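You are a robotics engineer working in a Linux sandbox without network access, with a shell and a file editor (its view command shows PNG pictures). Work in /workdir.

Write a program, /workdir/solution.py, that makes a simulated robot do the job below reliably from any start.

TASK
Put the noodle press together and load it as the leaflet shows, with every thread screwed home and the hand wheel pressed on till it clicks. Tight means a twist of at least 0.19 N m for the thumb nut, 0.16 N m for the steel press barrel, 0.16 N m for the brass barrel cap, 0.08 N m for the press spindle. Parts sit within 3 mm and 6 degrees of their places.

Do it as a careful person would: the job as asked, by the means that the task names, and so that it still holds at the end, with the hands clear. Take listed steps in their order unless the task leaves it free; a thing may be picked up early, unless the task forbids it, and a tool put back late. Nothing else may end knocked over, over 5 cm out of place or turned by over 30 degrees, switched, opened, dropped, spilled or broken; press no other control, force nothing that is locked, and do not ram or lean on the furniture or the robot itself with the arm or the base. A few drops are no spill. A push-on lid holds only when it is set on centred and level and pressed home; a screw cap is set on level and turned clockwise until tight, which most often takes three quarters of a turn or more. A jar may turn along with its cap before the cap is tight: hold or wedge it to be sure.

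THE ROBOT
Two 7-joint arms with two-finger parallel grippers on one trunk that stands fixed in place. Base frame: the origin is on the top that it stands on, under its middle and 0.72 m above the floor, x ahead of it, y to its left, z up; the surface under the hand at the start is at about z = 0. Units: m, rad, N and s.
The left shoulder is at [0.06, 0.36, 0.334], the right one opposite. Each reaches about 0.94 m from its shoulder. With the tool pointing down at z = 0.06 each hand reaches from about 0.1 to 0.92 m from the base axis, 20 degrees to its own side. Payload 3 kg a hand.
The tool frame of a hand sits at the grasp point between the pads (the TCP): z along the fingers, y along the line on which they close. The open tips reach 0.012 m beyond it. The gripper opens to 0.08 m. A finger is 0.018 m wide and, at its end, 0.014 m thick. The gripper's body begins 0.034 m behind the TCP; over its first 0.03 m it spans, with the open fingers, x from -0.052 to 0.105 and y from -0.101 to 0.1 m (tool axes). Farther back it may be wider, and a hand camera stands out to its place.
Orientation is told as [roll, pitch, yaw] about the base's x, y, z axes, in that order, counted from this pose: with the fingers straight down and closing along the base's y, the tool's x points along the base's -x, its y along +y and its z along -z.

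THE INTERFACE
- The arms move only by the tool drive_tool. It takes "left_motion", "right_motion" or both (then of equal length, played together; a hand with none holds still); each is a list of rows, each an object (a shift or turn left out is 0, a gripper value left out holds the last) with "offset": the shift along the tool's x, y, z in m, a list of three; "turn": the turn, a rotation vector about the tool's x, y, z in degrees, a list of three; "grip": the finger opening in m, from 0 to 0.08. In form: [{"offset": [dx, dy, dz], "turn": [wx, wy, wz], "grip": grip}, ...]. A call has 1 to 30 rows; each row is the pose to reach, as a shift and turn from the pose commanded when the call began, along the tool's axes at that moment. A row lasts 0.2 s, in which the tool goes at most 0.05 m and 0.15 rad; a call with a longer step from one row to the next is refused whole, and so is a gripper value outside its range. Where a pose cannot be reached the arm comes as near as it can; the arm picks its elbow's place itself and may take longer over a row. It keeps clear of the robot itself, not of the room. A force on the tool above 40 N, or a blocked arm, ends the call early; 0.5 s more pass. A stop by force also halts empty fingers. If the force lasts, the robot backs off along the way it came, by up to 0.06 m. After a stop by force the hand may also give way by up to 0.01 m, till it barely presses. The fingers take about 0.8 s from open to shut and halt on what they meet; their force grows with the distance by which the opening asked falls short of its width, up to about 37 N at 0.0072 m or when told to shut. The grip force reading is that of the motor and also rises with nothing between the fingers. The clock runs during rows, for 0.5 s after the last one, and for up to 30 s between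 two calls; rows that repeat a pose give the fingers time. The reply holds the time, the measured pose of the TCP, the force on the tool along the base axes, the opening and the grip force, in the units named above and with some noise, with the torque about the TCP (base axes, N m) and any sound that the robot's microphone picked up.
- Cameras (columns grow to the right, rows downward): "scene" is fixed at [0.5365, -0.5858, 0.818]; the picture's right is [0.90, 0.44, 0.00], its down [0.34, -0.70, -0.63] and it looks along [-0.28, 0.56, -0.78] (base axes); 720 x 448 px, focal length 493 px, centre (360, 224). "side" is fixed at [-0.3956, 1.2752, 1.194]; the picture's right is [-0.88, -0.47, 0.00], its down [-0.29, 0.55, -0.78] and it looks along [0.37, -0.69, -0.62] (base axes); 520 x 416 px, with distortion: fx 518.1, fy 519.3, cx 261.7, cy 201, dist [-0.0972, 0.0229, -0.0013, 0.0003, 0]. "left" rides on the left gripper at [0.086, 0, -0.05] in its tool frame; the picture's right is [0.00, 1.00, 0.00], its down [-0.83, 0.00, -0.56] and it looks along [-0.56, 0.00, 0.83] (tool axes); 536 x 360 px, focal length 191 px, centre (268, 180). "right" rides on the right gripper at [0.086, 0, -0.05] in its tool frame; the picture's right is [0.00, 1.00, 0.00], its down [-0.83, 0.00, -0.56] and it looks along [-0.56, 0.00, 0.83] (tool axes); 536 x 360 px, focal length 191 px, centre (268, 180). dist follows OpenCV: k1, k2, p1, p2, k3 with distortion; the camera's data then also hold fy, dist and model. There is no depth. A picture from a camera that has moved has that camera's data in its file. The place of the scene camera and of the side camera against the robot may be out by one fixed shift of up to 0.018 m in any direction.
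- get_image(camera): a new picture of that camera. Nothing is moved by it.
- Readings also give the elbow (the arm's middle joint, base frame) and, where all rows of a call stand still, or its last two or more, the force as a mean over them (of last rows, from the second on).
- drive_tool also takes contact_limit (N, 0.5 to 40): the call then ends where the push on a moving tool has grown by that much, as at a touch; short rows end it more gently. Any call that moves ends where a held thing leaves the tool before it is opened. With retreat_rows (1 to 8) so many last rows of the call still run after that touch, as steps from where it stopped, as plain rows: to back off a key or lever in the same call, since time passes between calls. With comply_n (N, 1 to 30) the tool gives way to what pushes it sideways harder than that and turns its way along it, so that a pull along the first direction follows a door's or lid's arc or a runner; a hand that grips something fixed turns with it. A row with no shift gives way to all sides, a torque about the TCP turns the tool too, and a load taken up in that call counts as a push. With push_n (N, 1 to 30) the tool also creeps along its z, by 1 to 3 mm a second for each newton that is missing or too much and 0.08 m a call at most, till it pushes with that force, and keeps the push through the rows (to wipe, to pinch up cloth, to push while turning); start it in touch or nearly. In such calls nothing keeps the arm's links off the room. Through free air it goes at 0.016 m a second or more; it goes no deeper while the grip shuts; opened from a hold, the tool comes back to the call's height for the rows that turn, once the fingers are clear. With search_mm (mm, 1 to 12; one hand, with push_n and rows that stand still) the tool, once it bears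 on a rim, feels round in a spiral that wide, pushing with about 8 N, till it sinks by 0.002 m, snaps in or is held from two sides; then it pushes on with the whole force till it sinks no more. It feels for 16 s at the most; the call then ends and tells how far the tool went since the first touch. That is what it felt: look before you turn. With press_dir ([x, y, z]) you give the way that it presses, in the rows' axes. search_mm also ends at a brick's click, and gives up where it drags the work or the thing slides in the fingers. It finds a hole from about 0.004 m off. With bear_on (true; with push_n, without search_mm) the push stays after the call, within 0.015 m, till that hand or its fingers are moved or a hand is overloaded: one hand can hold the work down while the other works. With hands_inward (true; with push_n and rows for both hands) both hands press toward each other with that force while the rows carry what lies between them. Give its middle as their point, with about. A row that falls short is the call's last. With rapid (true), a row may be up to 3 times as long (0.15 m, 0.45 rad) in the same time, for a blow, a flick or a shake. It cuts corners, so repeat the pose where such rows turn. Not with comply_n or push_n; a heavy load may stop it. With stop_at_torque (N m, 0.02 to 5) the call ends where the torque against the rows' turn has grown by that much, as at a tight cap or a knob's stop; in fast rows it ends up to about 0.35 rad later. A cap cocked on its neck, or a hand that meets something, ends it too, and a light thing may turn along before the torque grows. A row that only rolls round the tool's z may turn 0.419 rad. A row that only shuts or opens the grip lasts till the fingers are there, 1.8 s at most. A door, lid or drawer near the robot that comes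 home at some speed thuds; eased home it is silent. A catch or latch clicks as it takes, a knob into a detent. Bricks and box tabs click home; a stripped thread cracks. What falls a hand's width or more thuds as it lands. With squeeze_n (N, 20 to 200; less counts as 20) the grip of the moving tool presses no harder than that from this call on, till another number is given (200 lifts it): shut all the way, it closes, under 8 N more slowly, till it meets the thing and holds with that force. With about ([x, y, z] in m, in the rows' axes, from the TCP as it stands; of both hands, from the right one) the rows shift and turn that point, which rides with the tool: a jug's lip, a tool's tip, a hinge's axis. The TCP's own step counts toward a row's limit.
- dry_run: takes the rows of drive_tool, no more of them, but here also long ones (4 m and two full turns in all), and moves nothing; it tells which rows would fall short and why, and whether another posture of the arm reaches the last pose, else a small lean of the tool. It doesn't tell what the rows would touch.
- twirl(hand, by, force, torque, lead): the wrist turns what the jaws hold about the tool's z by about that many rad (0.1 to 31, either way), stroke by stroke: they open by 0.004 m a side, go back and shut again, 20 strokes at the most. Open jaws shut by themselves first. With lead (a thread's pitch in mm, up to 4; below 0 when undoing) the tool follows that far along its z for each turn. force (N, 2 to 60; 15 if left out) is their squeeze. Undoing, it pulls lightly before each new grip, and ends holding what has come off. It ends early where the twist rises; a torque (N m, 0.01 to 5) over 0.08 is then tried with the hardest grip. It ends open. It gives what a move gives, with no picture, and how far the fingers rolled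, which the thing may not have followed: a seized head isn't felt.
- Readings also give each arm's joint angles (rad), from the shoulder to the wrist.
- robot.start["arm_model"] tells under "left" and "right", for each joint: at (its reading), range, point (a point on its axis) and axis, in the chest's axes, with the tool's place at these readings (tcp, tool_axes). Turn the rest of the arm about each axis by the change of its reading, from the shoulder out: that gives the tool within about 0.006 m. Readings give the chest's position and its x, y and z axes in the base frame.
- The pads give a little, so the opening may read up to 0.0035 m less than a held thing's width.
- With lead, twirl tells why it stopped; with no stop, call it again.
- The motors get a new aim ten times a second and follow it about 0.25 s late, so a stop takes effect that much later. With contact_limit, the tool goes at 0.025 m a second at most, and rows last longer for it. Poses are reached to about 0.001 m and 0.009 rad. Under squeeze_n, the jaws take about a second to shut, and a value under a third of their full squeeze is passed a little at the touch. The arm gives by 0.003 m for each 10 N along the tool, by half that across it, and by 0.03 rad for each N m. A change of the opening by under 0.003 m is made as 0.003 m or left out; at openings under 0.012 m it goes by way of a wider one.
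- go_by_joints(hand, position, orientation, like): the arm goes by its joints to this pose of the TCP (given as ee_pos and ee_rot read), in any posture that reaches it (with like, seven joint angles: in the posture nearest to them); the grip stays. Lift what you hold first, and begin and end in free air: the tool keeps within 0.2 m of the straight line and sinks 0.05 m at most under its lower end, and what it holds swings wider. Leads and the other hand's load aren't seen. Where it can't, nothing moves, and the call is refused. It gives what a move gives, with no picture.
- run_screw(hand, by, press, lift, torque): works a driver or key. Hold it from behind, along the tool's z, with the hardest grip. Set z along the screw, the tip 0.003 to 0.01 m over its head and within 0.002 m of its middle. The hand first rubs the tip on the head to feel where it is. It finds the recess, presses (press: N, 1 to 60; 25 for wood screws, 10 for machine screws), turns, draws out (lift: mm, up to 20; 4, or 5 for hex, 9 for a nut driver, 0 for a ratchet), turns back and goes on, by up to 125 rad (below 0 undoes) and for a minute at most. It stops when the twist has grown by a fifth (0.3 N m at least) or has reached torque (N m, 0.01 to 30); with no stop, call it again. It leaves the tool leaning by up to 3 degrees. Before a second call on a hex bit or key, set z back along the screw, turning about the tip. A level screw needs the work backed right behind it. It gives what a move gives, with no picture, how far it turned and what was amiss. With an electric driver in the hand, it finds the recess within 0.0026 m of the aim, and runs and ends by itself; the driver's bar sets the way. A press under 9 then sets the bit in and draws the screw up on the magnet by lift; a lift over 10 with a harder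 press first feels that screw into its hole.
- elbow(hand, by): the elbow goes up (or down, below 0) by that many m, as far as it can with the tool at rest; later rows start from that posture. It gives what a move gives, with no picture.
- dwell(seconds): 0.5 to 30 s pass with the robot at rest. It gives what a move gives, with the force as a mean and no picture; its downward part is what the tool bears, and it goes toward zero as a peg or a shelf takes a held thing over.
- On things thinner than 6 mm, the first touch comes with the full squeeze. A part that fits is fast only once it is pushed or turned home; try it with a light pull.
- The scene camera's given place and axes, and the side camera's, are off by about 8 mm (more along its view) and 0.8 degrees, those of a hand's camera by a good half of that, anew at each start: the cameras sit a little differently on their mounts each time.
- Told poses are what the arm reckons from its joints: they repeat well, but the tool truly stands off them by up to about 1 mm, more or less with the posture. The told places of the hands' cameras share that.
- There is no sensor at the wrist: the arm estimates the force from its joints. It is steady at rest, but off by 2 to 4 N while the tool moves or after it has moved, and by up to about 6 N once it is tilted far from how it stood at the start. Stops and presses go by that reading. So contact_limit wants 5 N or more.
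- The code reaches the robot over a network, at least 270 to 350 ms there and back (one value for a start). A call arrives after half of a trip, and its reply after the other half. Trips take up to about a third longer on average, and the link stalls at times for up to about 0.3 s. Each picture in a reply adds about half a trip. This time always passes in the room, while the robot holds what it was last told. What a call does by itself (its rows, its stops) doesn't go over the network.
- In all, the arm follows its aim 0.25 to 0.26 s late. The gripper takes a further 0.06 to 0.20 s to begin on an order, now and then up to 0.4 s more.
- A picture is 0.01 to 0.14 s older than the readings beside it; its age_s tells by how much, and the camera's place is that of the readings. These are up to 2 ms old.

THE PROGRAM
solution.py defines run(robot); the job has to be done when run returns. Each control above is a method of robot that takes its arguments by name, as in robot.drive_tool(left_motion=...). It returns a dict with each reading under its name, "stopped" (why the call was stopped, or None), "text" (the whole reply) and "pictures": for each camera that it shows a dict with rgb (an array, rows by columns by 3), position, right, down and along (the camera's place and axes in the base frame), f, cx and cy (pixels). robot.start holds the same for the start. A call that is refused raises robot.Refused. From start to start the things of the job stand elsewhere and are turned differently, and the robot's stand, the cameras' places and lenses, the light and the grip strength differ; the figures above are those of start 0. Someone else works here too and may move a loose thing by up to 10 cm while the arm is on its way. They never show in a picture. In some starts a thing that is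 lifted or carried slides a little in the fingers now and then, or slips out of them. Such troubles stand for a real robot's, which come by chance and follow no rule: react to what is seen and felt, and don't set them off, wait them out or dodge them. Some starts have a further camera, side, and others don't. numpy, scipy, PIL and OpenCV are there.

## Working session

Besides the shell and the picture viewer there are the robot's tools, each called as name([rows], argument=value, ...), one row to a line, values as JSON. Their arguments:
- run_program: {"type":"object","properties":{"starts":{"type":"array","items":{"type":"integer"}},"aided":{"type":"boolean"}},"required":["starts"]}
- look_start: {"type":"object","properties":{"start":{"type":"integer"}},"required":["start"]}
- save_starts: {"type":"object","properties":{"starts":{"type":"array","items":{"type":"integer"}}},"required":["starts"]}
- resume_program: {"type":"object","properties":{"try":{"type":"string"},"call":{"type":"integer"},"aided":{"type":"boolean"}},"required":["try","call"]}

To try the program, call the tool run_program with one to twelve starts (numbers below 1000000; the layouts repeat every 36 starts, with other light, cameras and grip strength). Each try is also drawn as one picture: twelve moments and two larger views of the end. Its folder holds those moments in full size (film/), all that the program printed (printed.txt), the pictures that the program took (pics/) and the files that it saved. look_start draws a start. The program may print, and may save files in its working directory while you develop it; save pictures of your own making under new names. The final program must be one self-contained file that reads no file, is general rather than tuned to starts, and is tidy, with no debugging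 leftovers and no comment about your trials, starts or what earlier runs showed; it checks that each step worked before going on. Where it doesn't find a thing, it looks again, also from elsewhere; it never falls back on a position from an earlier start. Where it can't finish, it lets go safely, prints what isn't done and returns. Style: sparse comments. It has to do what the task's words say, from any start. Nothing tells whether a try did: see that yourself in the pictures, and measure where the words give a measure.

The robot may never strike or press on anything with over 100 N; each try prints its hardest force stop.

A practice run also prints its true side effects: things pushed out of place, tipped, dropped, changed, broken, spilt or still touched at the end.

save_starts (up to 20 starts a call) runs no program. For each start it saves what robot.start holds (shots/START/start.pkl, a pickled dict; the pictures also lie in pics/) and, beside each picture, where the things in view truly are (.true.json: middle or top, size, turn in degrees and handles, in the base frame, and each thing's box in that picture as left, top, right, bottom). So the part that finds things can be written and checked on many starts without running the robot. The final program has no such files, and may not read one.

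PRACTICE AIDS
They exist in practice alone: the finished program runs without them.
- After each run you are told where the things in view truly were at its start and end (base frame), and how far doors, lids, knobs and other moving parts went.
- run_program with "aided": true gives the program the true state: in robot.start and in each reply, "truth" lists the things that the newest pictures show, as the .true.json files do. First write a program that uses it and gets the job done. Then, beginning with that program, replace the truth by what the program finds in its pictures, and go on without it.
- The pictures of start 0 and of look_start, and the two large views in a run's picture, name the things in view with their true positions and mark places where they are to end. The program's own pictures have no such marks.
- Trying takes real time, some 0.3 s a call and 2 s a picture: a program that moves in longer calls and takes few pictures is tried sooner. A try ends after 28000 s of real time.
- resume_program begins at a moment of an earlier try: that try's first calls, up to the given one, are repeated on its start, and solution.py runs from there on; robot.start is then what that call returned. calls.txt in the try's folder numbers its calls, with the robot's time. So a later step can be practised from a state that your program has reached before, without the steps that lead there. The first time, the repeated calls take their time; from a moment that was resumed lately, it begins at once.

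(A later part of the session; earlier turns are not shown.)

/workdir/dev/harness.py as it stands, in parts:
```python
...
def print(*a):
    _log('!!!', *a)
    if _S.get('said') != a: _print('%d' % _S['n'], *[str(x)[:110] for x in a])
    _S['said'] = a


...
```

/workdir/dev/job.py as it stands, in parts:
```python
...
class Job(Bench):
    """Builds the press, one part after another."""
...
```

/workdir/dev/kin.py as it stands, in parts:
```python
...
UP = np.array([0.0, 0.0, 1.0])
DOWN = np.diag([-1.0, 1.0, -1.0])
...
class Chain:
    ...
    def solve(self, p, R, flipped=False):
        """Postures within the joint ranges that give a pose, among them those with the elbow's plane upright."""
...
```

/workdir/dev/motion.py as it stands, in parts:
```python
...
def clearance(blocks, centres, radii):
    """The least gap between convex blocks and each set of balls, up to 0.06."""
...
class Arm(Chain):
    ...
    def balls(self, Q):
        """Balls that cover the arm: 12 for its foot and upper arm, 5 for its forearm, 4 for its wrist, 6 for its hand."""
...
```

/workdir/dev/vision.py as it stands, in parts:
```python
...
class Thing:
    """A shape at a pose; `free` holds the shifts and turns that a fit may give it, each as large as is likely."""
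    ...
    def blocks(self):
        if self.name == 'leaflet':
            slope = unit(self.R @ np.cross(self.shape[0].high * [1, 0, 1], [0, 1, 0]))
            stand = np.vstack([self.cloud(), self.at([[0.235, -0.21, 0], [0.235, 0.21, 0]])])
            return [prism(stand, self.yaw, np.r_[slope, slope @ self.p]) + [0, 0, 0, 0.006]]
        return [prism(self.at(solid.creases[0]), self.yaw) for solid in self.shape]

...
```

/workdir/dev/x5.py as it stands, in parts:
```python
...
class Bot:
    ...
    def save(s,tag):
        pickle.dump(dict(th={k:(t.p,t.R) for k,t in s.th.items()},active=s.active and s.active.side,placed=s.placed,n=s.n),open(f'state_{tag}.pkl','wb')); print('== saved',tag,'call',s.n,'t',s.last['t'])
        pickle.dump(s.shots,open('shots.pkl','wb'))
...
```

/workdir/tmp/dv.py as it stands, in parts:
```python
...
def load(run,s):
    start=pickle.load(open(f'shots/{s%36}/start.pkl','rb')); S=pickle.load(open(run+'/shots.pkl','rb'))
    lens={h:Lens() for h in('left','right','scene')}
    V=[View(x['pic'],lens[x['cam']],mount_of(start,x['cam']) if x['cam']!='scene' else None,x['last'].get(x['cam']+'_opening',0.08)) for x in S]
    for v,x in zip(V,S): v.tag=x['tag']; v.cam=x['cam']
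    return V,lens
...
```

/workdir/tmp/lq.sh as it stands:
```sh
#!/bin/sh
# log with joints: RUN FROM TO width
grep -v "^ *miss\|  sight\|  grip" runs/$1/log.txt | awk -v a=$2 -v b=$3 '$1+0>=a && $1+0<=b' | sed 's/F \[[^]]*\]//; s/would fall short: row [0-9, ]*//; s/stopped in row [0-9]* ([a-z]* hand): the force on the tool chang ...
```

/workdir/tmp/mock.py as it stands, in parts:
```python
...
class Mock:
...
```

View /workdir/runs/030_start41/film.png

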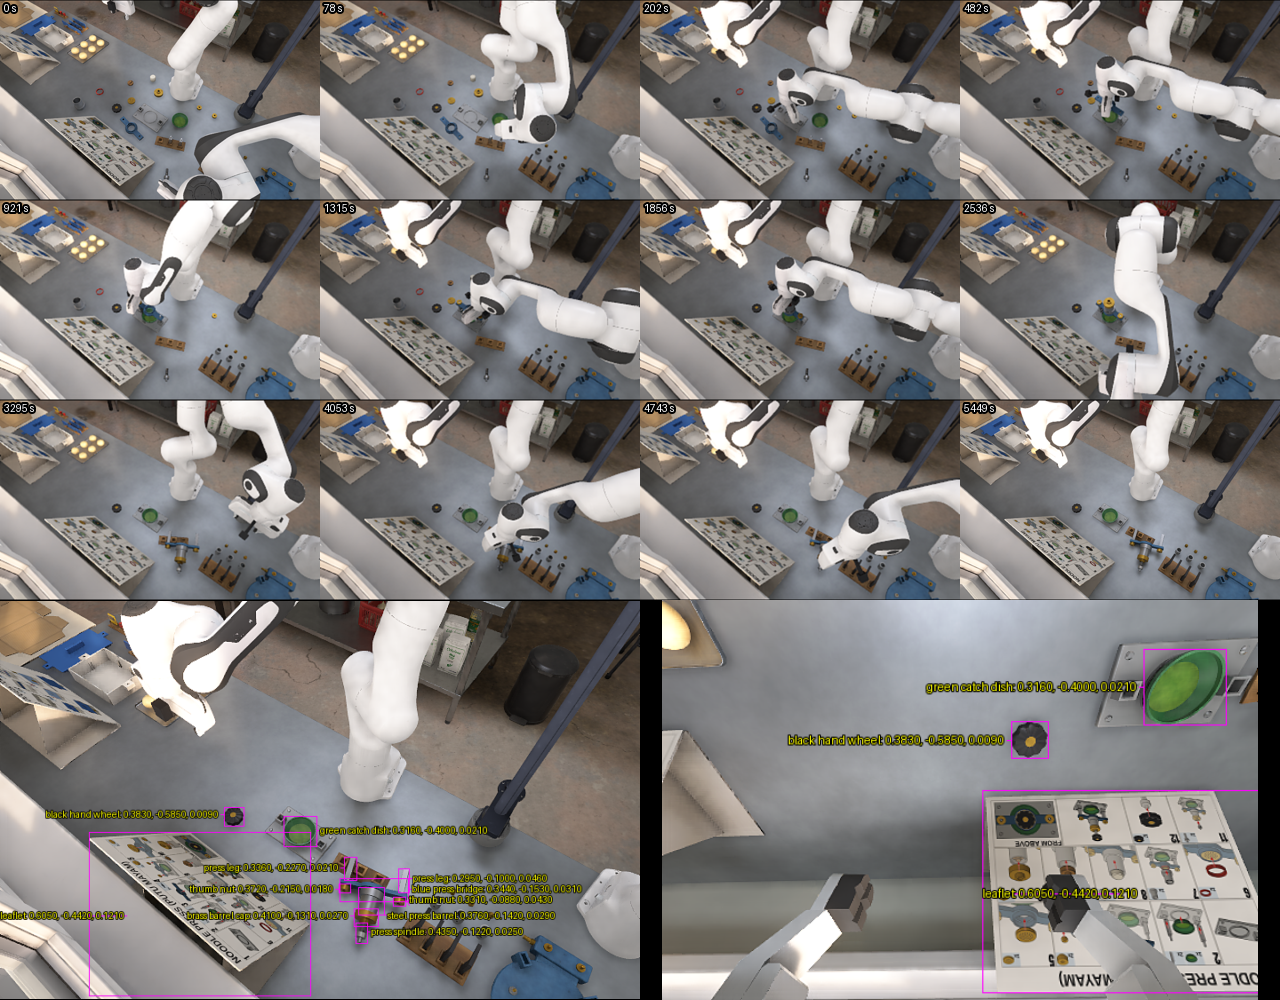

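```bash
cd /workdir && tmp/lq.sh 030_start41 1075 1285 200 | grep -v "roll\|inspect\|refit.*\(barrel\|cap\)" | cut -c1-200 | grep -v "travel.*32[0-9]\.[0-9]\]" | awk 'NR>6' | head -90
```

```text
1084 2484.8    travel r [ 518.9 -147.    69.5] [-0. 43. 30.]  open 79.9 0N q[ 0.2  0.7  0.2  1.7 -0.2  1.5  0.1]  
1086 2488.1 refit 1.56 spindle p[ 483.3 -167.9    5.6] yaw 31.3 tilt 80.8 TRUE c[ 509. -152.   11.] foot -7 yaw -149.0 tilt 80 
1088 2490.3    take r [ 509.6 -146.6   67.9] [-0. 43. 31.]  open 34.6 0N qstopped in row 2 (right hand): the arm was blocked (hand on something outside)
1088 2492.4 !!! spindle: the right hand did not get where it was sent
1088 2492.4 TAKE spindle p[ 483.3 -167.9    5.6] yaw 31.3 tilt 80.8 TRUE c[ 509. -152.   11.] foot -7 yaw -149.0 tilt 80 {}
1090 2492.4    travel r [ 509.3 -146.4  178.5] [-0. 43. 31.]  open 34.6 0N q[ 0.2  0.5  0.3  1.8 -0.1  1.6  0. ]  
1091 2494.9    travel r [ 518.5 -146.6  218.6] [-0. 43. 31.]  open 34.6 0N q[ 0.2  0.5  0.3  1.7 -0.1  1.7  0. ]  
1092 2496.3    travel r [ 518.5 -145.5   68.9] [-0. 43. 31.]  open 79.9 0N q[ 0.3  0.7  0.2  1.7 -0.2  1.5  0. ]  
1094 2500.1 refit 1.52 spindle p[ 483.4 -167.8    5.6] yaw 30.7 tilt 80.9 TRUE c[ 509. -152.   11.] foot -7 yaw -149.0 tilt 80 
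1096 2502.2    take r [ 520.3 -145.2   59.8] [-0. 42. 31.]  open 35.1 0N qstopped in row 2 (right hand): the arm was blocked (hand on something outside)
1096 2503.4 !!! spindle: the right hand did not get where it was sent
1096 2503.4 TAKE spindle p[ 483.4 -167.8    5.6] yaw 30.7 tilt 80.9 TRUE c[ 509. -152.   11.] foot -7 yaw -149.0 tilt 80 {}
1098 2503.4    travel r [ 520.7 -145.   209.7] [-0. 43. 31.]  open 35.1 0N q[ 0.2  0.5  0.3  1.7 -0.1  1.7  0. ]  
1100 2538.1    travel r [ 505.4 -478.   328. ] [ 0. -0. 22.]  open 35.1 0N q[-0.1 -0.3 -0.1  2.4 -0.   1.  -0.6]  
1101 2540.9    travel r [ 354.2 -693.6  294.9] [-0.  1. -3.]  open 35.1 0N q[-0.4 -0.3 -0.4  2.5 -0.2  1.  -0.7]  
1105 2550.6    travel l [ 507.8 -154.6   65.7] [ -0.   0. -59.]  open 79.8 0N q[ 0.7  0.8  0.2  1.7 -0.2  0.7 -0.1]  
1110 2559.0 refit 1.12 spindle p[ 484.7 -165.9    5.2] yaw 31.7 tilt 79.0 TRUE c[ 509. -152.   11.] foot -7 yaw -149.0 tilt 80 
1112 2561.2    take l [ 508.6 -151.4   40.3] [ -0.  -0. -58.]  open 69.9 0N q
1113 2562.5    take l [ 508.4 -151.4   16.7] [ -0.  -0. -58.]  open 69.9 0N q{'contact_limit': 9} 
1115 2567.1    take l [ 508.7 -151.5   61.3] [ -0.  -0. -58.]  open 58.1 32N q
1116 2568.8 feel 0.59 moved [-0.  0. -0.] [-0.  0.  0.] spindle p[ 483.1 -166.5   55. ] yaw -149.3 tilt 90.0 TRUE c[ 509. -152.   55.] foot 38 yaw -149.0 tilt 79 view 215
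1116 2568.8 took with left goal spindle p[ 159.5 -159.3    5.6] yaw 45.0 tilt 80.0 TRUE c[ 509. -152.  hold [ -0.3 -29.5   6.1]
1116 2568.8 DELIVER left
1118 2568.8    travel l [ 178.1 -140.8   81.4] [ 10.   0. -45.]  open 58.1 32N q[ 1.3  0.4  0.1  2.3 -0.3  0.6  0.8]  
1119 2572.7    travel l [ 179.3 -140.4   56.8] [ 10.  -0. -45.]  open 58.1 32N q[ 1.3  0.4  0.1  2.3 -0.4  0.6  0.9]  
1121 2575.4 feel 0.59 moved [-0.  0. -0.] [ 0.  0. -0.] spindle p[ 159.4 -160.3   45.5] yaw 44.4 tilt 80.0 TRUE c[ 180. -140.   51.] foot 29 yaw -136.0 tilt 69 view 216
1122 2575.4    deliver l [ 178.4 -140.6   24.6] [ 10.  -0. -45.]  open 58.1 31N q
1123 2577.7    deliver l [ 178.5 -140.3   21.2] [ 10.  -0. -45.]  open 58.1 32N q{'contact_limit': 6} CONTACT
1128 2584.6 refit 1.54 spindle p[ 160.  -159.3    5.6] yaw 42.8 tilt 79.9 TRUE c[ 180. -141.   11.] foot -8 yaw -101.0 tilt 80 
1128 2584.6 TAKE spindle p[ 160.  -159.3    5.6] yaw 42.8 tilt 79.9 TRUE c[ 180. -141.   11.] foot -8 yaw -101.0 tilt 80 {}
1131 2592.7    travel l [354.9 695.1 442.3] [-0.  0.  2.]  open 79.9 0N q[ 0.1 -0.5 -0.8  2.1 -0.4  1.4 -0.5]  
1132 2595.8    travel l [355.7 693.7 293.3] [-0.  0.  2.]  open 79.9 0N q[ 0.1 -0.4 -0.9  2.4 -0.4  1.  -0.5]  
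1134 2598.2    travel r [ 189.2 -132.1   67.9] [-0. 26. 43.]  open 79.7 0N q[0.5 0.1 0.5 2.9 0.1 0.7 0.1]  
1139 2609.4 refit 1.24 spindle p[ 159.1 -161.1    4.2] yaw 43.4 tilt 79.9 TRUE c[ 180. -141.   11.] foot -8 yaw -101.0 tilt 80 
1141 2611.9    take r [ 189.1 -131.5   41.7] [ 0. 26. 43.]  open 35.6 0N q
1142 2613.2    take r [ 189.6 -132.6   17.8] [-0. 26. 43.]  open 35.6 0N q{'contact_limit': 9} 
1144 2617.1    take r [ 189.5 -132.9   62.7] [-0. 26. 43.]  open 23.9 32N q
1145 2618.8 feel 1.34 moved [-0.  0. -0.] [ 0. -0. -0.] spindle p[ 159.1 -161.8   49.5] yaw 43.6 tilt 80.0 TRUE c[ 180. -141.   56.] foot 36 yaw -98.0 tilt 80 view 220
1145 2618.8 took with right goal spindle p[ 316.4 -399.7  160.4] yaw 165.9 tilt 0.0 TRUE c[ 180. -141.  hold [31.5 -0.  30.4]
1145 2618.8 DELIVER right
1147 2618.8    travel r [ 331.  -359.2  254.9] [ 24. -46. 141.]  open 23.9 32N q[ 0.  -0.1 -0.   2.5  0.1  1.7 -2.7]  
1148 2625.1    travel r [ 321.9 -400.7  289.6] [  0. -54. 166.]  open 23.9 32N q[-0.  -0.2 -0.1  2.4  0.   1.8 -3.1]  
1149 2626.7    travel r [ 323.1 -401.4  238.7] [  0. -54. 166.]  open 23.9 32N q[-0.  -0.1 -0.1  2.5  0.   1.7 -3.1]  
1154 2634.4 feel 1.74 moved [-0.  0. -0.] [-0.  0. -0.] spindle p[ 317.8 -399.5  195.5] yaw 166.3 tilt 0.3 TRUE c[ 318. -399.  225.] foot 196 yaw -5.0 tilt 0 view 222
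1155 2634.4    insert r [ 320.4 -402.2  212.5] [ -1. -54. 166.]  open 23.9 32N q
1156 2636.8    insert r [ 321.1 -402.   203.4] [  0. -54. 165.]  open 23.8 32N q{'contact_limit': 6} CONTACT
1164 2648.9 refit 1.15 spindle p[ 315.  -401.3  160.6] yaw 165.9 tilt 0.4 TRUE c[ 315. -401.  190.] foot 160 yaw -5.0 tilt 0 
1164 2648.9 FASTEN spindle p[ 315.  -401.3  160.6] yaw 165.9 tilt 0.4 TRUE c[ 315. -401.  190.] foot 160 yaw -5.0 tilt 0 [ 0.1 10. ]
1166 2648.9    travel r [ 378.4 -609.5  261.8] [15.  2. 44.]  open 79.9 0N q[-0.4 -0.2 -0.3  2.4 -0.1  1.2 -1.4]  
1167 2655.6    travel r [ 356.  -694.6  294.3] [ 0.  0. -3.]  open 79.9 0N q[-0.5 -0.3 -0.3  2.5 -0.1  0.9 -0.7]  
1172 2666.5    travel l [ 312.9 -401.7  260.4] [  0.  -3. -75.]  open 79.9 0N q[ 1.2  1.1  0.1  0.6 -0.1  1.4 -0. ]  
1177 2675.7 refit 1.14 spindle p[ 315.9 -399.3  160.6] yaw 165.9 tilt 0.0 TRUE c[ 315. -401.  190.] foot 160 yaw -5.0 tilt 0 
1178 2675.7    fasten l [ 315.6 -400.   232.9] [  1.  -3. -75.]  open 35.1 0N q
1179 2678.0    fasten l [ 315.6 -400.4  207.4] [  0.  -3. -75.]  open 35.1 0N q{'contact_limit': 9} 
1187 2757.2 refit 1.11 spindle p[ 316.5 -399.7  152.8] yaw 165.9 tilt 0.7 TRUE c[ 315. -401.  182.] foot 153 yaw -11.0 tilt 0 
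1187 2757.2 FASTEN spindle p[ 316.5 -399.7  152.8] yaw 165.9 tilt 0.7 TRUE c[ 315. -401.  182.] foot 153 yaw -11.0 tilt 0 [0.4 2.5]
1189 2757.2    travel l [309.7 -28.7 327. ] [ -0.   0. 109.]  open 79.9 0N q[ 0.3 -0.3  0.6  2.4  0.2  1.  -3.6]  
1192 2771.2    travel l [354.5 694.1 292.6] [0. 0. 2.]  open 79.9 0N q[-1.  -0.3  0.2  2.5  0.   0.9 -0.8]  
1193 2773.7    untwist l [354.9 694.5 293. ] [0. 0. 2.]  open 79.9 0N q{'position': [np.float64(0.35482985823853513), np.float64(0.6945206823433021), np.float64(0.29338113388784987)], 'orientation': [
1195 2776.0    travel r [ 315.6 -399.1  252.3] [ -0.  -0. -15.]  open 79.9 0N q[-0.4 -0.9  0.3  3.   0.3  1.  -0.1]  
1200 2785.3 refit 1.19 spindle p[ 314.4 -401.2  152.6] yaw 165.9 tilt 0.0 TRUE c[ 315. -401.  182.] foot 153 yaw -11.0 tilt 0 
1201 2785.3    fasten r [ 314.5 -400.5  224.6] [ -0.   0. -15.]  open 34.7 0N q
1202 2787.8    fasten r [ 314.2 -400.9  214. ] [  0.  -0. -15.]  open 34.7 0N q{'contact_limit': 9} right hand : row 4 (row 4: the arm would meet the robot's body; short by 0.004 m and 0.0 rad)
1202 2789.5 drive fell short: nearest row 2 of 7 [-0.3 -0.2  0.2] 6 mrad t: 2789.5 left_ee_pos: [0.3547, 0.6944, 0.2932] left_ee_rot: [0.004, 0.003, 0.038] left_wrist_force: [-0.6, 1.7, 0.9] left_torq
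1203 2789.5    fasten r [ 314.2 -400.9  214. ] [  0.  -0. -15.]  open 34.7 0N q{'contact_limit': 9} right hand : row 1 (row 1: the arm would meet the robot's body; short by 0.004 m and 0.0 rad)
1203 2790.6 drive fell short: nearest row 0 of 4 [-0.1 -0.   3.6] 1 mrad t: 2790.6 left_ee_pos: [0.3547, 0.6944, 0.2932] left_ee_rot: [0.004, 0.003, 0.038] left_wrist_force: [-0.6, 1.7, 0.9] left_torq
1208 2817.8 refit 1.45 spindle p[ 315.5 -401.6  151.8] yaw 165.9 tilt 0.5 TRUE c[ 315. -401.  182.] foot 153 yaw -12.0 tilt 0 
1208 2817.8 FASTEN spindle p[ 315.5 -401.6  151.8] yaw 165.9 tilt 0.5 TRUE c[ 315. -401.  182.] foot 153 yaw -12.0 tilt 0 [0.3 1.5]
1210 2817.8    travel r [ 355.4 -694.3  295.2] [-0.  0. -3.]  open 79.7 0N q[-1.6 -0.3  0.7  2.5  0.3  1.  -1. ]  
1211 2822.2    untwist r [ 355.2 -695.   292.8] [ 0.  0. -3.]  open 79.7 0N q{'position': [np.float64(0.3553266459116172), np.float64(-0.6949267567362609), np.float64(0.2932820400166948)], 'orientatio
1216 2833.6    travel l [ 316.2 -402.8  251.8] [  0.  -3. -75.]  open 79.9 0N q[ 1.1  1.1  0.4  0.6 -0.4  1.4  0. ]  
1221 2843.0 refit 1.17 spindle p[ 316.3 -399.5  152.9] yaw 165.9 tilt 0.0 TRUE c[ 315. -401.  182.] foot 153 yaw -12.0 tilt 0 
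1222 2843.0    fasten l [ 315.7 -400.3  224.6] [  0.  -3. -75.]  open 35.1 0N q
1223 2845.4    fasten l [ 315.8 -400.7  199.9] [  0.  -3. -75.]  open 35.1 0N q{'contact_limit': 9} 
1231 2885.3 refit 1.16 spindle p[ 316.6 -399.6  150.4] yaw 165.9 tilt 0.9 TRUE c[ 315. -401.  180.] foot 151 yaw 3.0 tilt 0 
1231 2885.3 FASTEN spindle p[ 316.6 -399.6  150.4] yaw 165.9 tilt 0.9 TRUE c[ 315. -401.  180.] foot 151 yaw 3.0 tilt 0 [0.6 0.1]
1236 2896.9    travel l [354.3 694.3 294.2] [0. 1. 3.]  open 79.7 0N q[-0.7 -0.3 -0.2  2.5 -0.1  0.9 -0.8]  
1237 2899.5    untwist l [355.  694.4 293.3] [-0.  0.  3.]  open 79.7 0N q{'position': [np.float64(0.35482985823853513), np.float64(0.6945206823433021), np.float64(0.29338113388784987)], 'orientation'
1239 2901.3    travel r [ 315.4 -399.3  250.5] [ -0.  -0. -15.]  open 79.7 0N q[ 0.2 -0.9 -0.4  3.  -0.3  1.1  0.4]  
1244 2910.9 refit 1.22 spindle p[ 314.8 -401.2  150.2] yaw 165.9 tilt 0.0 TRUE c[ 315. -401.  180.] foot 151 yaw 3.0 tilt 0 
1245 2910.9    fasten r [ 314.5 -400.5  222.3] [ -1.  -0. -15.]  open 34.4 0N q
1246 2913.5    fasten r [ 315.5 -400.6  197.4] [  0.  -0. -15.]  open 34.4 0N q{'contact_limit': 9} 
1254 2929.7 refit 0.17 spindle p[ 315.1 -401.3  149.6] yaw 165.9 tilt 0.3 TRUE c[ 310. -409.  184.] foot 153 yaw -4.0 tilt 3 
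1254 2929.7 HUNT spindle p[ 315.1 -401.3  149.6] yaw 165.9 tilt 0.3 TRUE c[ 310. -409.  184.] foot 153 yaw -4.0 tilt 3
1256 2929.7    travel r [ 314.7 -401.7  274. ] [  0.   0. -90.]  open 79.9 0N q[ 0.4 -1.1 -0.6  3.  -0.5  1.2  1.8]  
1261 2940.2 refit -0.08 spindle p[ 315.5 -400.7  148.5] yaw 165.9 tilt 0.2 TRUE c[ 310. -409.  184.] foot 153 yaw -4.0 tilt 3 
1261 2940.2 hunted spindle p[ 310.2 -410.2  153.4] yaw 165.9 tilt 0.8 TRUE c[ 310. -409.  184.] foot 153 yaw -4.0 tilt 3
1261 2940.2 TAKE spindle p[ 310.2 -410.2  153.4] yaw 165.9 tilt 0.8 TRUE c[ 310. -409.  184.] foot 153 yaw -4.0 tilt 3 {}
1263 2940.2    travel r [ 309.5 -409.6  249.4] [ -0.  48. -14.]  open 79.9 0N q[ 1.1 -0.7 -1.2  2.5 -0.3  1.7  0.5]  
1268 2981.0 refit 1.29 spindle p[ 310.7 -410.6  153.8] yaw 165.9 tilt 0.8 TRUE c[ 310. -409.  184.] foot 153 yaw -4.0 tilt 3 
```

```bash
cd /workdir && grep "call [lr]\|twirl\|fasten [lr].*by" runs/030_start41/log.txt | sed 's/F \[[^]]*\]//; s/np.float64//g' | grep -v position | cut -c1-330 | tail -22; grep -n "48\.\|48 N\|force" runs/030_start41/calls.txt | head -5; awk '$1>=1246 && $1<=1253' runs/030_start41/log.txt | grep -v miss | cut -c1-300
```

```text
 409  713.0    fasten r [ 315.  -468.4  103.2] [   0.    0. -171.]  open 40.7 0N q  {'by': 31.0, 'force': 15, 'torque': 0.28, 'lead': 1.25} fingers rolled: 20.246
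 426  802.3    fasten r [ 315.1 -468.3   98.8] [  -0.   -1. -170.]  open 41.4 0N q  {'by': 22.10770564604607, 'force': 15, 'torque': 0.28, 'lead': 1.25} fingers rolled: 17.104
 443  888.5    fasten r [ 315.1 -468.2   97.1] [ -0.   0. -73.]  open 41.2 0N q  {'by': 6.0, 'force': 15, 'torque': 0.28, 'lead': 1.25} fingers rolled: 6.004
 460  943.9    fasten r [ 315.  -468.1   97.3] [  0.  -0. -74.]  open 41.2 0N q  {'by': 6.0, 'force': 15, 'torque': 0.28, 'lead': 1.25} fingers rolled: 6.004
 477  999.5    fasten r [ 315.1 -468.9   97. ] [ 0. -0. 79.]  open 41.9 0N q  {'by': 6.0, 'force': 15, 'torque': 0.28, 'lead': 1.25} fingers rolled: 5.603 stopped: the twist at the wrist rose to the torque asked for
 494 1074.4    fasten r [ 315.  -468.4   98.6] [0. 0. 7.]  open 41.4 0N q  {'by': 6.0, 'force': 15, 'torque': 0.28, 'lead': 1.25} fingers rolled: 4.555 stopped: the twist at the wrist rose to the torque asked for
 539 1175.6    fasten l [ 315.6 -331.6  105. ] [-0.  0. 85.]  open 41.3 0N q  {'by': 31.0, 'force': 15, 'torque': 0.28, 'lead': 1.25} fingers rolled: 18.675
 549 1253.4    fasten l [ 314.6 -331.8  100.4] [-0.  0. 75.]  open 41.4 0N q  {'by': 24.332993257399075, 'force': 15, 'torque': 0.28, 'lead': 1.25} fingers rolled: 15.882
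 559 1328.5    fasten l [ 315.2 -332.1  100.6] [  -0.    0. -137.]  open 41.7 0N q  {'by': 8.665693536760035, 'force': 15, 'torque': 0.28, 'lead': 1.25} fingers rolled: 6.824 stopped: the twist at the wrist rose to the torque asked for
 569 1391.3    fasten l [ 316.6 -332.1   98.8] [  0.   1. 117.]  open 40.5 0N q  {'by': 6.0, 'force': 15, 'torque': 0.28, 'lead': 1.25} fingers rolled: 6.004
 790 1786.3    fasten l [ 315.3 -400.4  142.2] [ 0. -0. 93.]  open 67.9 0N q  {'by': 21.397272544369862, 'force': 15, 'torque': 0.26, 'lead': 1.5} fingers rolled: 17.453
 800 1869.7    fasten l [ 315.7 -400.4  139.7] [   0.    0. -171.]  open 68.0 0N q  {'by': 6.0, 'force': 15, 'torque': 0.26, 'lead': 1.5} fingers rolled: 1.117 stopped: the twist at the wrist rose to the torque asked for
 810 1907.9    fasten l [ 316.  -400.3  139.8] [   0.    0. -175.]  open 68.0 0N q  {'by': 6.0, 'force': 15, 'torque': 0.26, 'lead': 1.5} fingers rolled: 0.035 stopped: the twist at the wrist rose to the torque asked for
1037 2320.0    fasten l [ 315.2 -400.3  156.3] [  0.   1. 166.]  open 67.6 0N q  {'by': 27.824590296225466, 'force': 15, 'torque': 0.26, 'lead': 1.5} fingers rolled: 18.186 stopped: the twist at the wrist rose to the torque asked for
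1047 2407.7    fasten l [ 315.7 -400.5  155.8] [  0.  -0. 154.]  open 67.8 0N q  {'by': 7.515474601533789, 'force': 15, 'torque': 0.26, 'lead': 1.5} fingers rolled: 0.035 stopped: the twist at the wrist rose to the torque asked for
1180 2680.4    fasten l [ 314.6 -400.6  201.6] [-0.  3. 95.]  open 37.8 0N q  {'by': 31.0, 'force': 15, 'torque': 0.13, 'lead': 2.5} fingers rolled: 19.024
1202 2787.8    fasten r [ 314.2 -400.9  214. ] [  0.  -0. -15.]  open 34.7 0N q  {'contact_limit': 9} right hand out of reach, approached as far as the arm can: row 4 (row 4: the arm would meet the robot's body; short by 0.004 m and 0.0 rad)
1203 2789.5    fasten r [ 314.2 -400.9  214. ] [  0.  -0. -15.]  open 34.7 0N q  {'contact_limit': 9} right hand out of reach, approached as far as the arm can: row 1 (row 1: the arm would meet the robot's body; short by 0.004 m and 0.0 rad)
1204 2790.6    fasten r [ 314.3 -400.7  213.7] [  0.  -0. -15.]  open 8.4 20N q  {'by': 12.202368696733025, 'force': 15, 'torque': 0.13, 'lead': 2.5} fingers rolled: 0.052 stopped: the arm has no room for the strokes
1224 2847.8    fasten l [ 316.7 -400.5  197.8] [  2.   1. 168.]  open 37.8 0N q  {'by': 9.770002935177747, 'force': 15, 'torque': 0.13, 'lead': 2.5} fingers rolled: 5.794 stopped: the twist at the wrist rose to the torque asked for
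1247 2915.9    fasten r [ 315.5 -400.7  197.3] [  0.   0. -19.]  open 23.9 18N q  {'by': 6.169701910615214, 'force': 15, 'torque': 0.13, 'lead': 2.5} fingers rolled: 0.07 stopped: the arm has no room for the strokes
32:32 48.4 s drive_tool
33:33 48.7 s get_image
82:82 148.4 s drive_tool
83:83 148.8 s get_image
147:147 248.1 s drive_tool
1246 2913.5    fasten r [ 315.5 -400.6  197.4] [  0.  -0. -15.] F [-1.5  0.2  1.9] open 34.4 0N q  {'contact_limit': 9} 
1247 2915.9    fasten r [ 315.5 -400.7  197.3] [  0.   0. -19.] F [-0.8 -1.2  0.6] open 23.9 18N q  {'by': 6.169701910615214, 'force': 15, 'torque': 0.13, 'lead': 2.5} fingers rolled: 0.07 stopped: the arm has no room for the strokes
1248 2920.4    inspect r [ 315.3 -400.4  228. ] [  0.   0. -19.] F [ 0.5 -0.9 -9. ] open 23.7 32N q   
1249 2921.9    inspect r [ 315.4 -401.   252.3] [  0.  -0. -19.] F [-0.7 -0.5  0.7] open 79.9 0N q   
1250 2923.7    roll r [ 315.4 -400.8  252.2] [ 0. -0. 73.] F [ 0.  -1.   1.8] open 79.9 0N q   
1252 2925.8    roll r [ 315.5 -400.6  252.5] [  0.   0. -19.] F [-0.3  0.1  0.2] open 79.9 0N q   
1253 2928.4    sight r [ 315.5 -400.7  252.5] [  0.  -0. -19.] F [-0.4 -0.1  0.2] open 79.9 0N q   
```

```bash
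cd /workdir && cat > tmp/z4.py <<'E'
import os,sys,time,pickle; os.chdir('/workdir')
for f in ('kin','motion','vision','shapes','find','bench','job'): exec(open(f'dev/{f}.py').read())
from PIL import Image
def pic(room,things,by):
    g=np.array([(x,y,0.0) for x in np.arange(0.7,-0.08,-0.004) for y in by+np.arange(0.62,-0.62,-0.004)])
    im=np.full((len(g),3),255,np.uint8)
    for z,c in ((0.02,170),(0.08,70)): im[clearance(room,(g+z*UP)[:,None],0)<0]=c
    for t in things: im[clearance(t.blocks(),(g+0.003*UP)[:,None],0)<0]=(255,0,0) if t.name!='leaflet' else (150,150,255)
    im=im.reshape(195,-1,3); im[0]=0; im[:,0]=0
    return im
ims=[]
for run in sys.argv[1:]:
    S=pickle.load(open(f'runs/{run}/states.pkl','rb')); st=[x for x in S if x['tag']=='explore'][0]
    T=[Thing(*t) for t in st['things']]; ims.append(pic(st['room'],T,T[0].p[1]))
while len(ims)%4: ims.append(ims[0]*0)
Image.fromarray(np.vstack([np.hstack(ims[i:i+4]) for i in range(0,len(ims),4)])).save('tmp/a.png')
E
python3 tmp/z4.py 030_start41 030_start52 029_start51 029_start48 029_start49 029_start50 029_start53 $(ls runs | grep ^027_ | head -5); grep -n "def plain" -A12 dev/vision.py
```

```text
242:    def plain(self):
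243-        """1 where the picture shows bare table: no edges and the table's colour."""
244-        red, green, blue = cv2.split(np.log(self.soft ** 2 / (self.lens.grey + 12).astype(np.float32)))
245-        smooth = cv2.blur(cv2.magnitude(*cv2.split(self.grain)), (3, 3)) < 0.3
246-        return (smooth & (abs(red - green) < 0.12) & (abs(green - blue) < 0.15) & (green > -0.65)).astype(np.float32)
247-
248-    def pixel_size(self, point):
249-        return (point - self.eye) @ self.axes[:, 2] / self.f
250-
251-    def lens_levers(self, points, lever):
252-        return -np.c_[lever @ self.told_axes, np.cross(points - self.eye, lever) @ self.axes]
253-
254-    def offsets(self, points, normals, reach):
```

View /workdir/tmp/a.png

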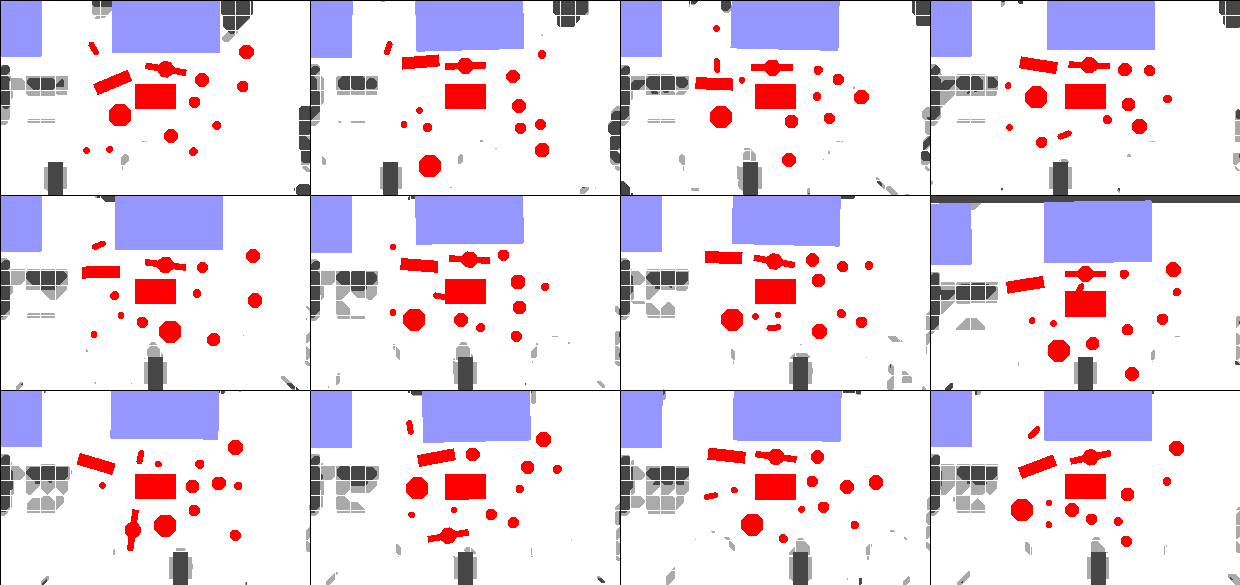

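```bash
cd /workdir && cat > tmp/pv.py <<'E'
# pictures of a point: RUN x y z [first last] 
from PIL import Image
import glob,os,json,sys
import numpy as np, cv2
run=sys.argv[1]; P=np.array(sys.argv[2:5],float); a,b=(int(x) for x in sys.argv[5:7]) if len(sys.argv)>5 else (0,99999)
out=[]
for f in glob.glob(f'/workdir/runs/{run}/pics/*.png'):
    n=int(os.path.basename(f).split('_')[0]); d=json.load(open(f[:-4]+'.json'))
    if 'position' not in d or not a<=n<=b or 'scene' in f or 'side' in f: continue
    v=P-np.array(d['position']); z=v@d['along']; u=d['f']*(v@d['right'])/z+d['cx']; w=d['f']*(v@d['down'])/z+d['cy']
    if z>0 and 60<u<470 and 30<w<270: out.append((np.linalg.norm(v),f,u,w))
out.sort(); ims=[]
for r,f,u,w in out[::max(1,len(out)//6)][:4]:
    print('%.2f'%r,os.path.basename(f)); im=np.array(Image.open(f).convert('RGB')); cv2.circle(im,(int(u),int(w)),4,(255,0,255),1); ims.append(im)
while len(ims)%2: ims.append(ims[0]*0)
Image.fromarray(np.vstack([np.hstack(ims[i:i+2]) for i in range(0,len(ims),2)])).save('/workdir/tmp/a.png')
E
python3 tmp/pv.py 030_start41 0.62 -0.09 0.1 0 1130; grep "found leaflet" runs/030_start41/log.txt | cut -c1-100
```

```text
0.25 000_left.png
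0.76 783_right.png
  78  111.6 found leaflet p[ 495.2 -441.1    0. ] yaw -0.2 tilt 0.0 1.06
  78  111.6 found leaflet p[478.8 271.3   0. ] yaw 0.1 tilt 0.0 0.99
```

View /workdir/tmp/a.png

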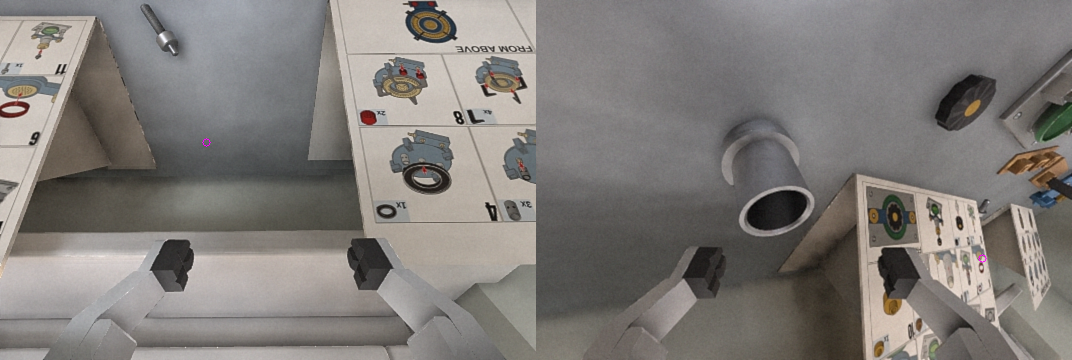

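```bash
cd /workdir && cat > tmp/z5.py <<'E'
import os,sys,time,pickle,json; os.chdir('/workdir')
for f in ('kin','motion','vision','shapes','find','bench','job'): exec(open(f'dev/{f}.py').read())
exec(open('tmp/mock.py').read())
from PIL import Image
np.set_printoptions(precision=3,suppress=True,linewidth=200)
r=Mock(pickle.load(open('shots/5/start.pkl','rb'))); job=Job(r); L,Rr=job.arms
for arm,p,e,q in ((Rr,(470.8,-57.9,80),(0,49,-15),[0.3,0.7,0.2,1.8,0.4,1.3,0.5]),(Rr,(520.2,-145.7,64.4),(0,43,30),[0.2,0.7,0.2,1.7,-0.2,1.5,0.1]),(L,(460.7,273.3,113.2),(1,63,-30),[0.2,0.6,0.1,1.9,-0.2,1.7,-0.1])):
    R=Rotation.from_euler('xyz',e,degrees=True).as_matrix()@DOWN; Q=arm.solve(np.array(p)/1000,R); q=Q[np.linalg.norm(Q-q,axis=1).argmin()]
    c,ra=arm.balls(q); i=np.argsort(-(c[0][:,0]+ra))[:3]; print([(int(k),c[0][k],float(ra[k])) for k in i])
for s in (41,):
  ims=[]
  for cam in ('left','right'):
    d=json.load(open(f'runs/030_start{s}/pics/000_{cam}.json')); im=np.array(Image.open(f'runs/030_start{s}/pics/000_{cam}.png').convert('RGB')); ims.append(im)
    print(cam,d['position'])
    g=im[:,235:300].mean((1,2)); e=abs(g[2:]-g[:-2]); 
    for row in [k+1 for k in range(2,350) if e[k]>6 and e[k]==e[k-2:k+3].max()]:
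        v=np.array(d['along'])+np.array(d['down'])*(row-d['cy'])/d['f']; p=np.array(d['position'])
        print('  ',row,'%.0f'%e[row-1],[ '%.3f'%(p[0]+v[0]*(z-p[2])/v[2]) for z in (0,0.1,0.15,0.2,0.25)])
  Image.fromarray(np.hstack(ims)).save('tmp/a.png')
E
python3 tmp/z5.py
```

```text
[(19, array([ 0.647, -0.105,  0.239]), 0.05), (20, array([ 0.6  , -0.092,  0.196]), 0.05), (17, array([ 0.562, -0.126,  0.274]), 0.058)]
[(19, array([ 0.663, -0.063,  0.241]), 0.05), (20, array([ 0.625, -0.085,  0.194]), 0.05), (17, array([ 0.589, -0.111,  0.276]), 0.058)]
[(19, array([0.645, 0.162, 0.223]), 0.05), (18, array([0.613, 0.252, 0.292]), 0.055), (20, array([0.596, 0.192, 0.194]), 0.05)]
left [0.5249, -0.0135, 0.3235]
   181 9 ['0.747', '0.678', '0.644', '0.610', '0.575']
   185 6 ['0.757', '0.685', '0.649', '0.614', '0.578']
   230 40 ['0.895', '0.781', '0.724', '0.666', '0.609']
   248 11 ['0.967', '0.830', '0.762', '0.694', '0.625']
   251 14 ['0.980', '0.839', '0.769', '0.699', '0.628']
   254 24 ['0.994', '0.849', '0.776', '0.704', '0.631']
   312 8 ['1.362', '1.103', '0.974', '0.845', '0.715']
   316 34 ['1.399', '1.129', '0.994', '0.858', '0.723']
   334 8 ['1.590', '1.261', '1.096', '0.932', '0.767']
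   341 12 ['1.681', '1.323', '1.145', '0.966', '0.787']
   346 61 ['1.752', '1.373', '1.183', '0.993', '0.804']
right [-0.0174, -0.78, 0.3983]
   20 117 ['-0.058', '-0.048', '-0.043', '-0.038', '-0.033']
   206 17 ['0.340', '0.250', '0.206', '0.161', '0.116']
   215 9 ['0.375', '0.276', '0.227', '0.178', '0.129']
   218 11 ['0.387', '0.285', '0.235', '0.184', '0.133']
   233 6 ['0.452', '0.334', '0.275', '0.216', '0.157']
   237 11 ['0.471', '0.348', '0.287', '0.226', '0.164']
   258 18 ['0.582', '0.432', '0.356', '0.281', '0.206']
   265 17 ['0.625', '0.463', '0.383', '0.302', '0.222']
   282 18 ['0.741', '0.551', '0.456', '0.360', '0.265']
   288 8 ['0.788', '0.586', '0.485', '0.384', '0.283']
   315 8 ['1.046', '0.779', '0.645', '0.512', '0.378']
   335 75 ['1.308', '0.975', '0.809', '0.642', '0.476']
   347 56 ['1.509', '1.126', '0.934', '0.743', '0.551']
```

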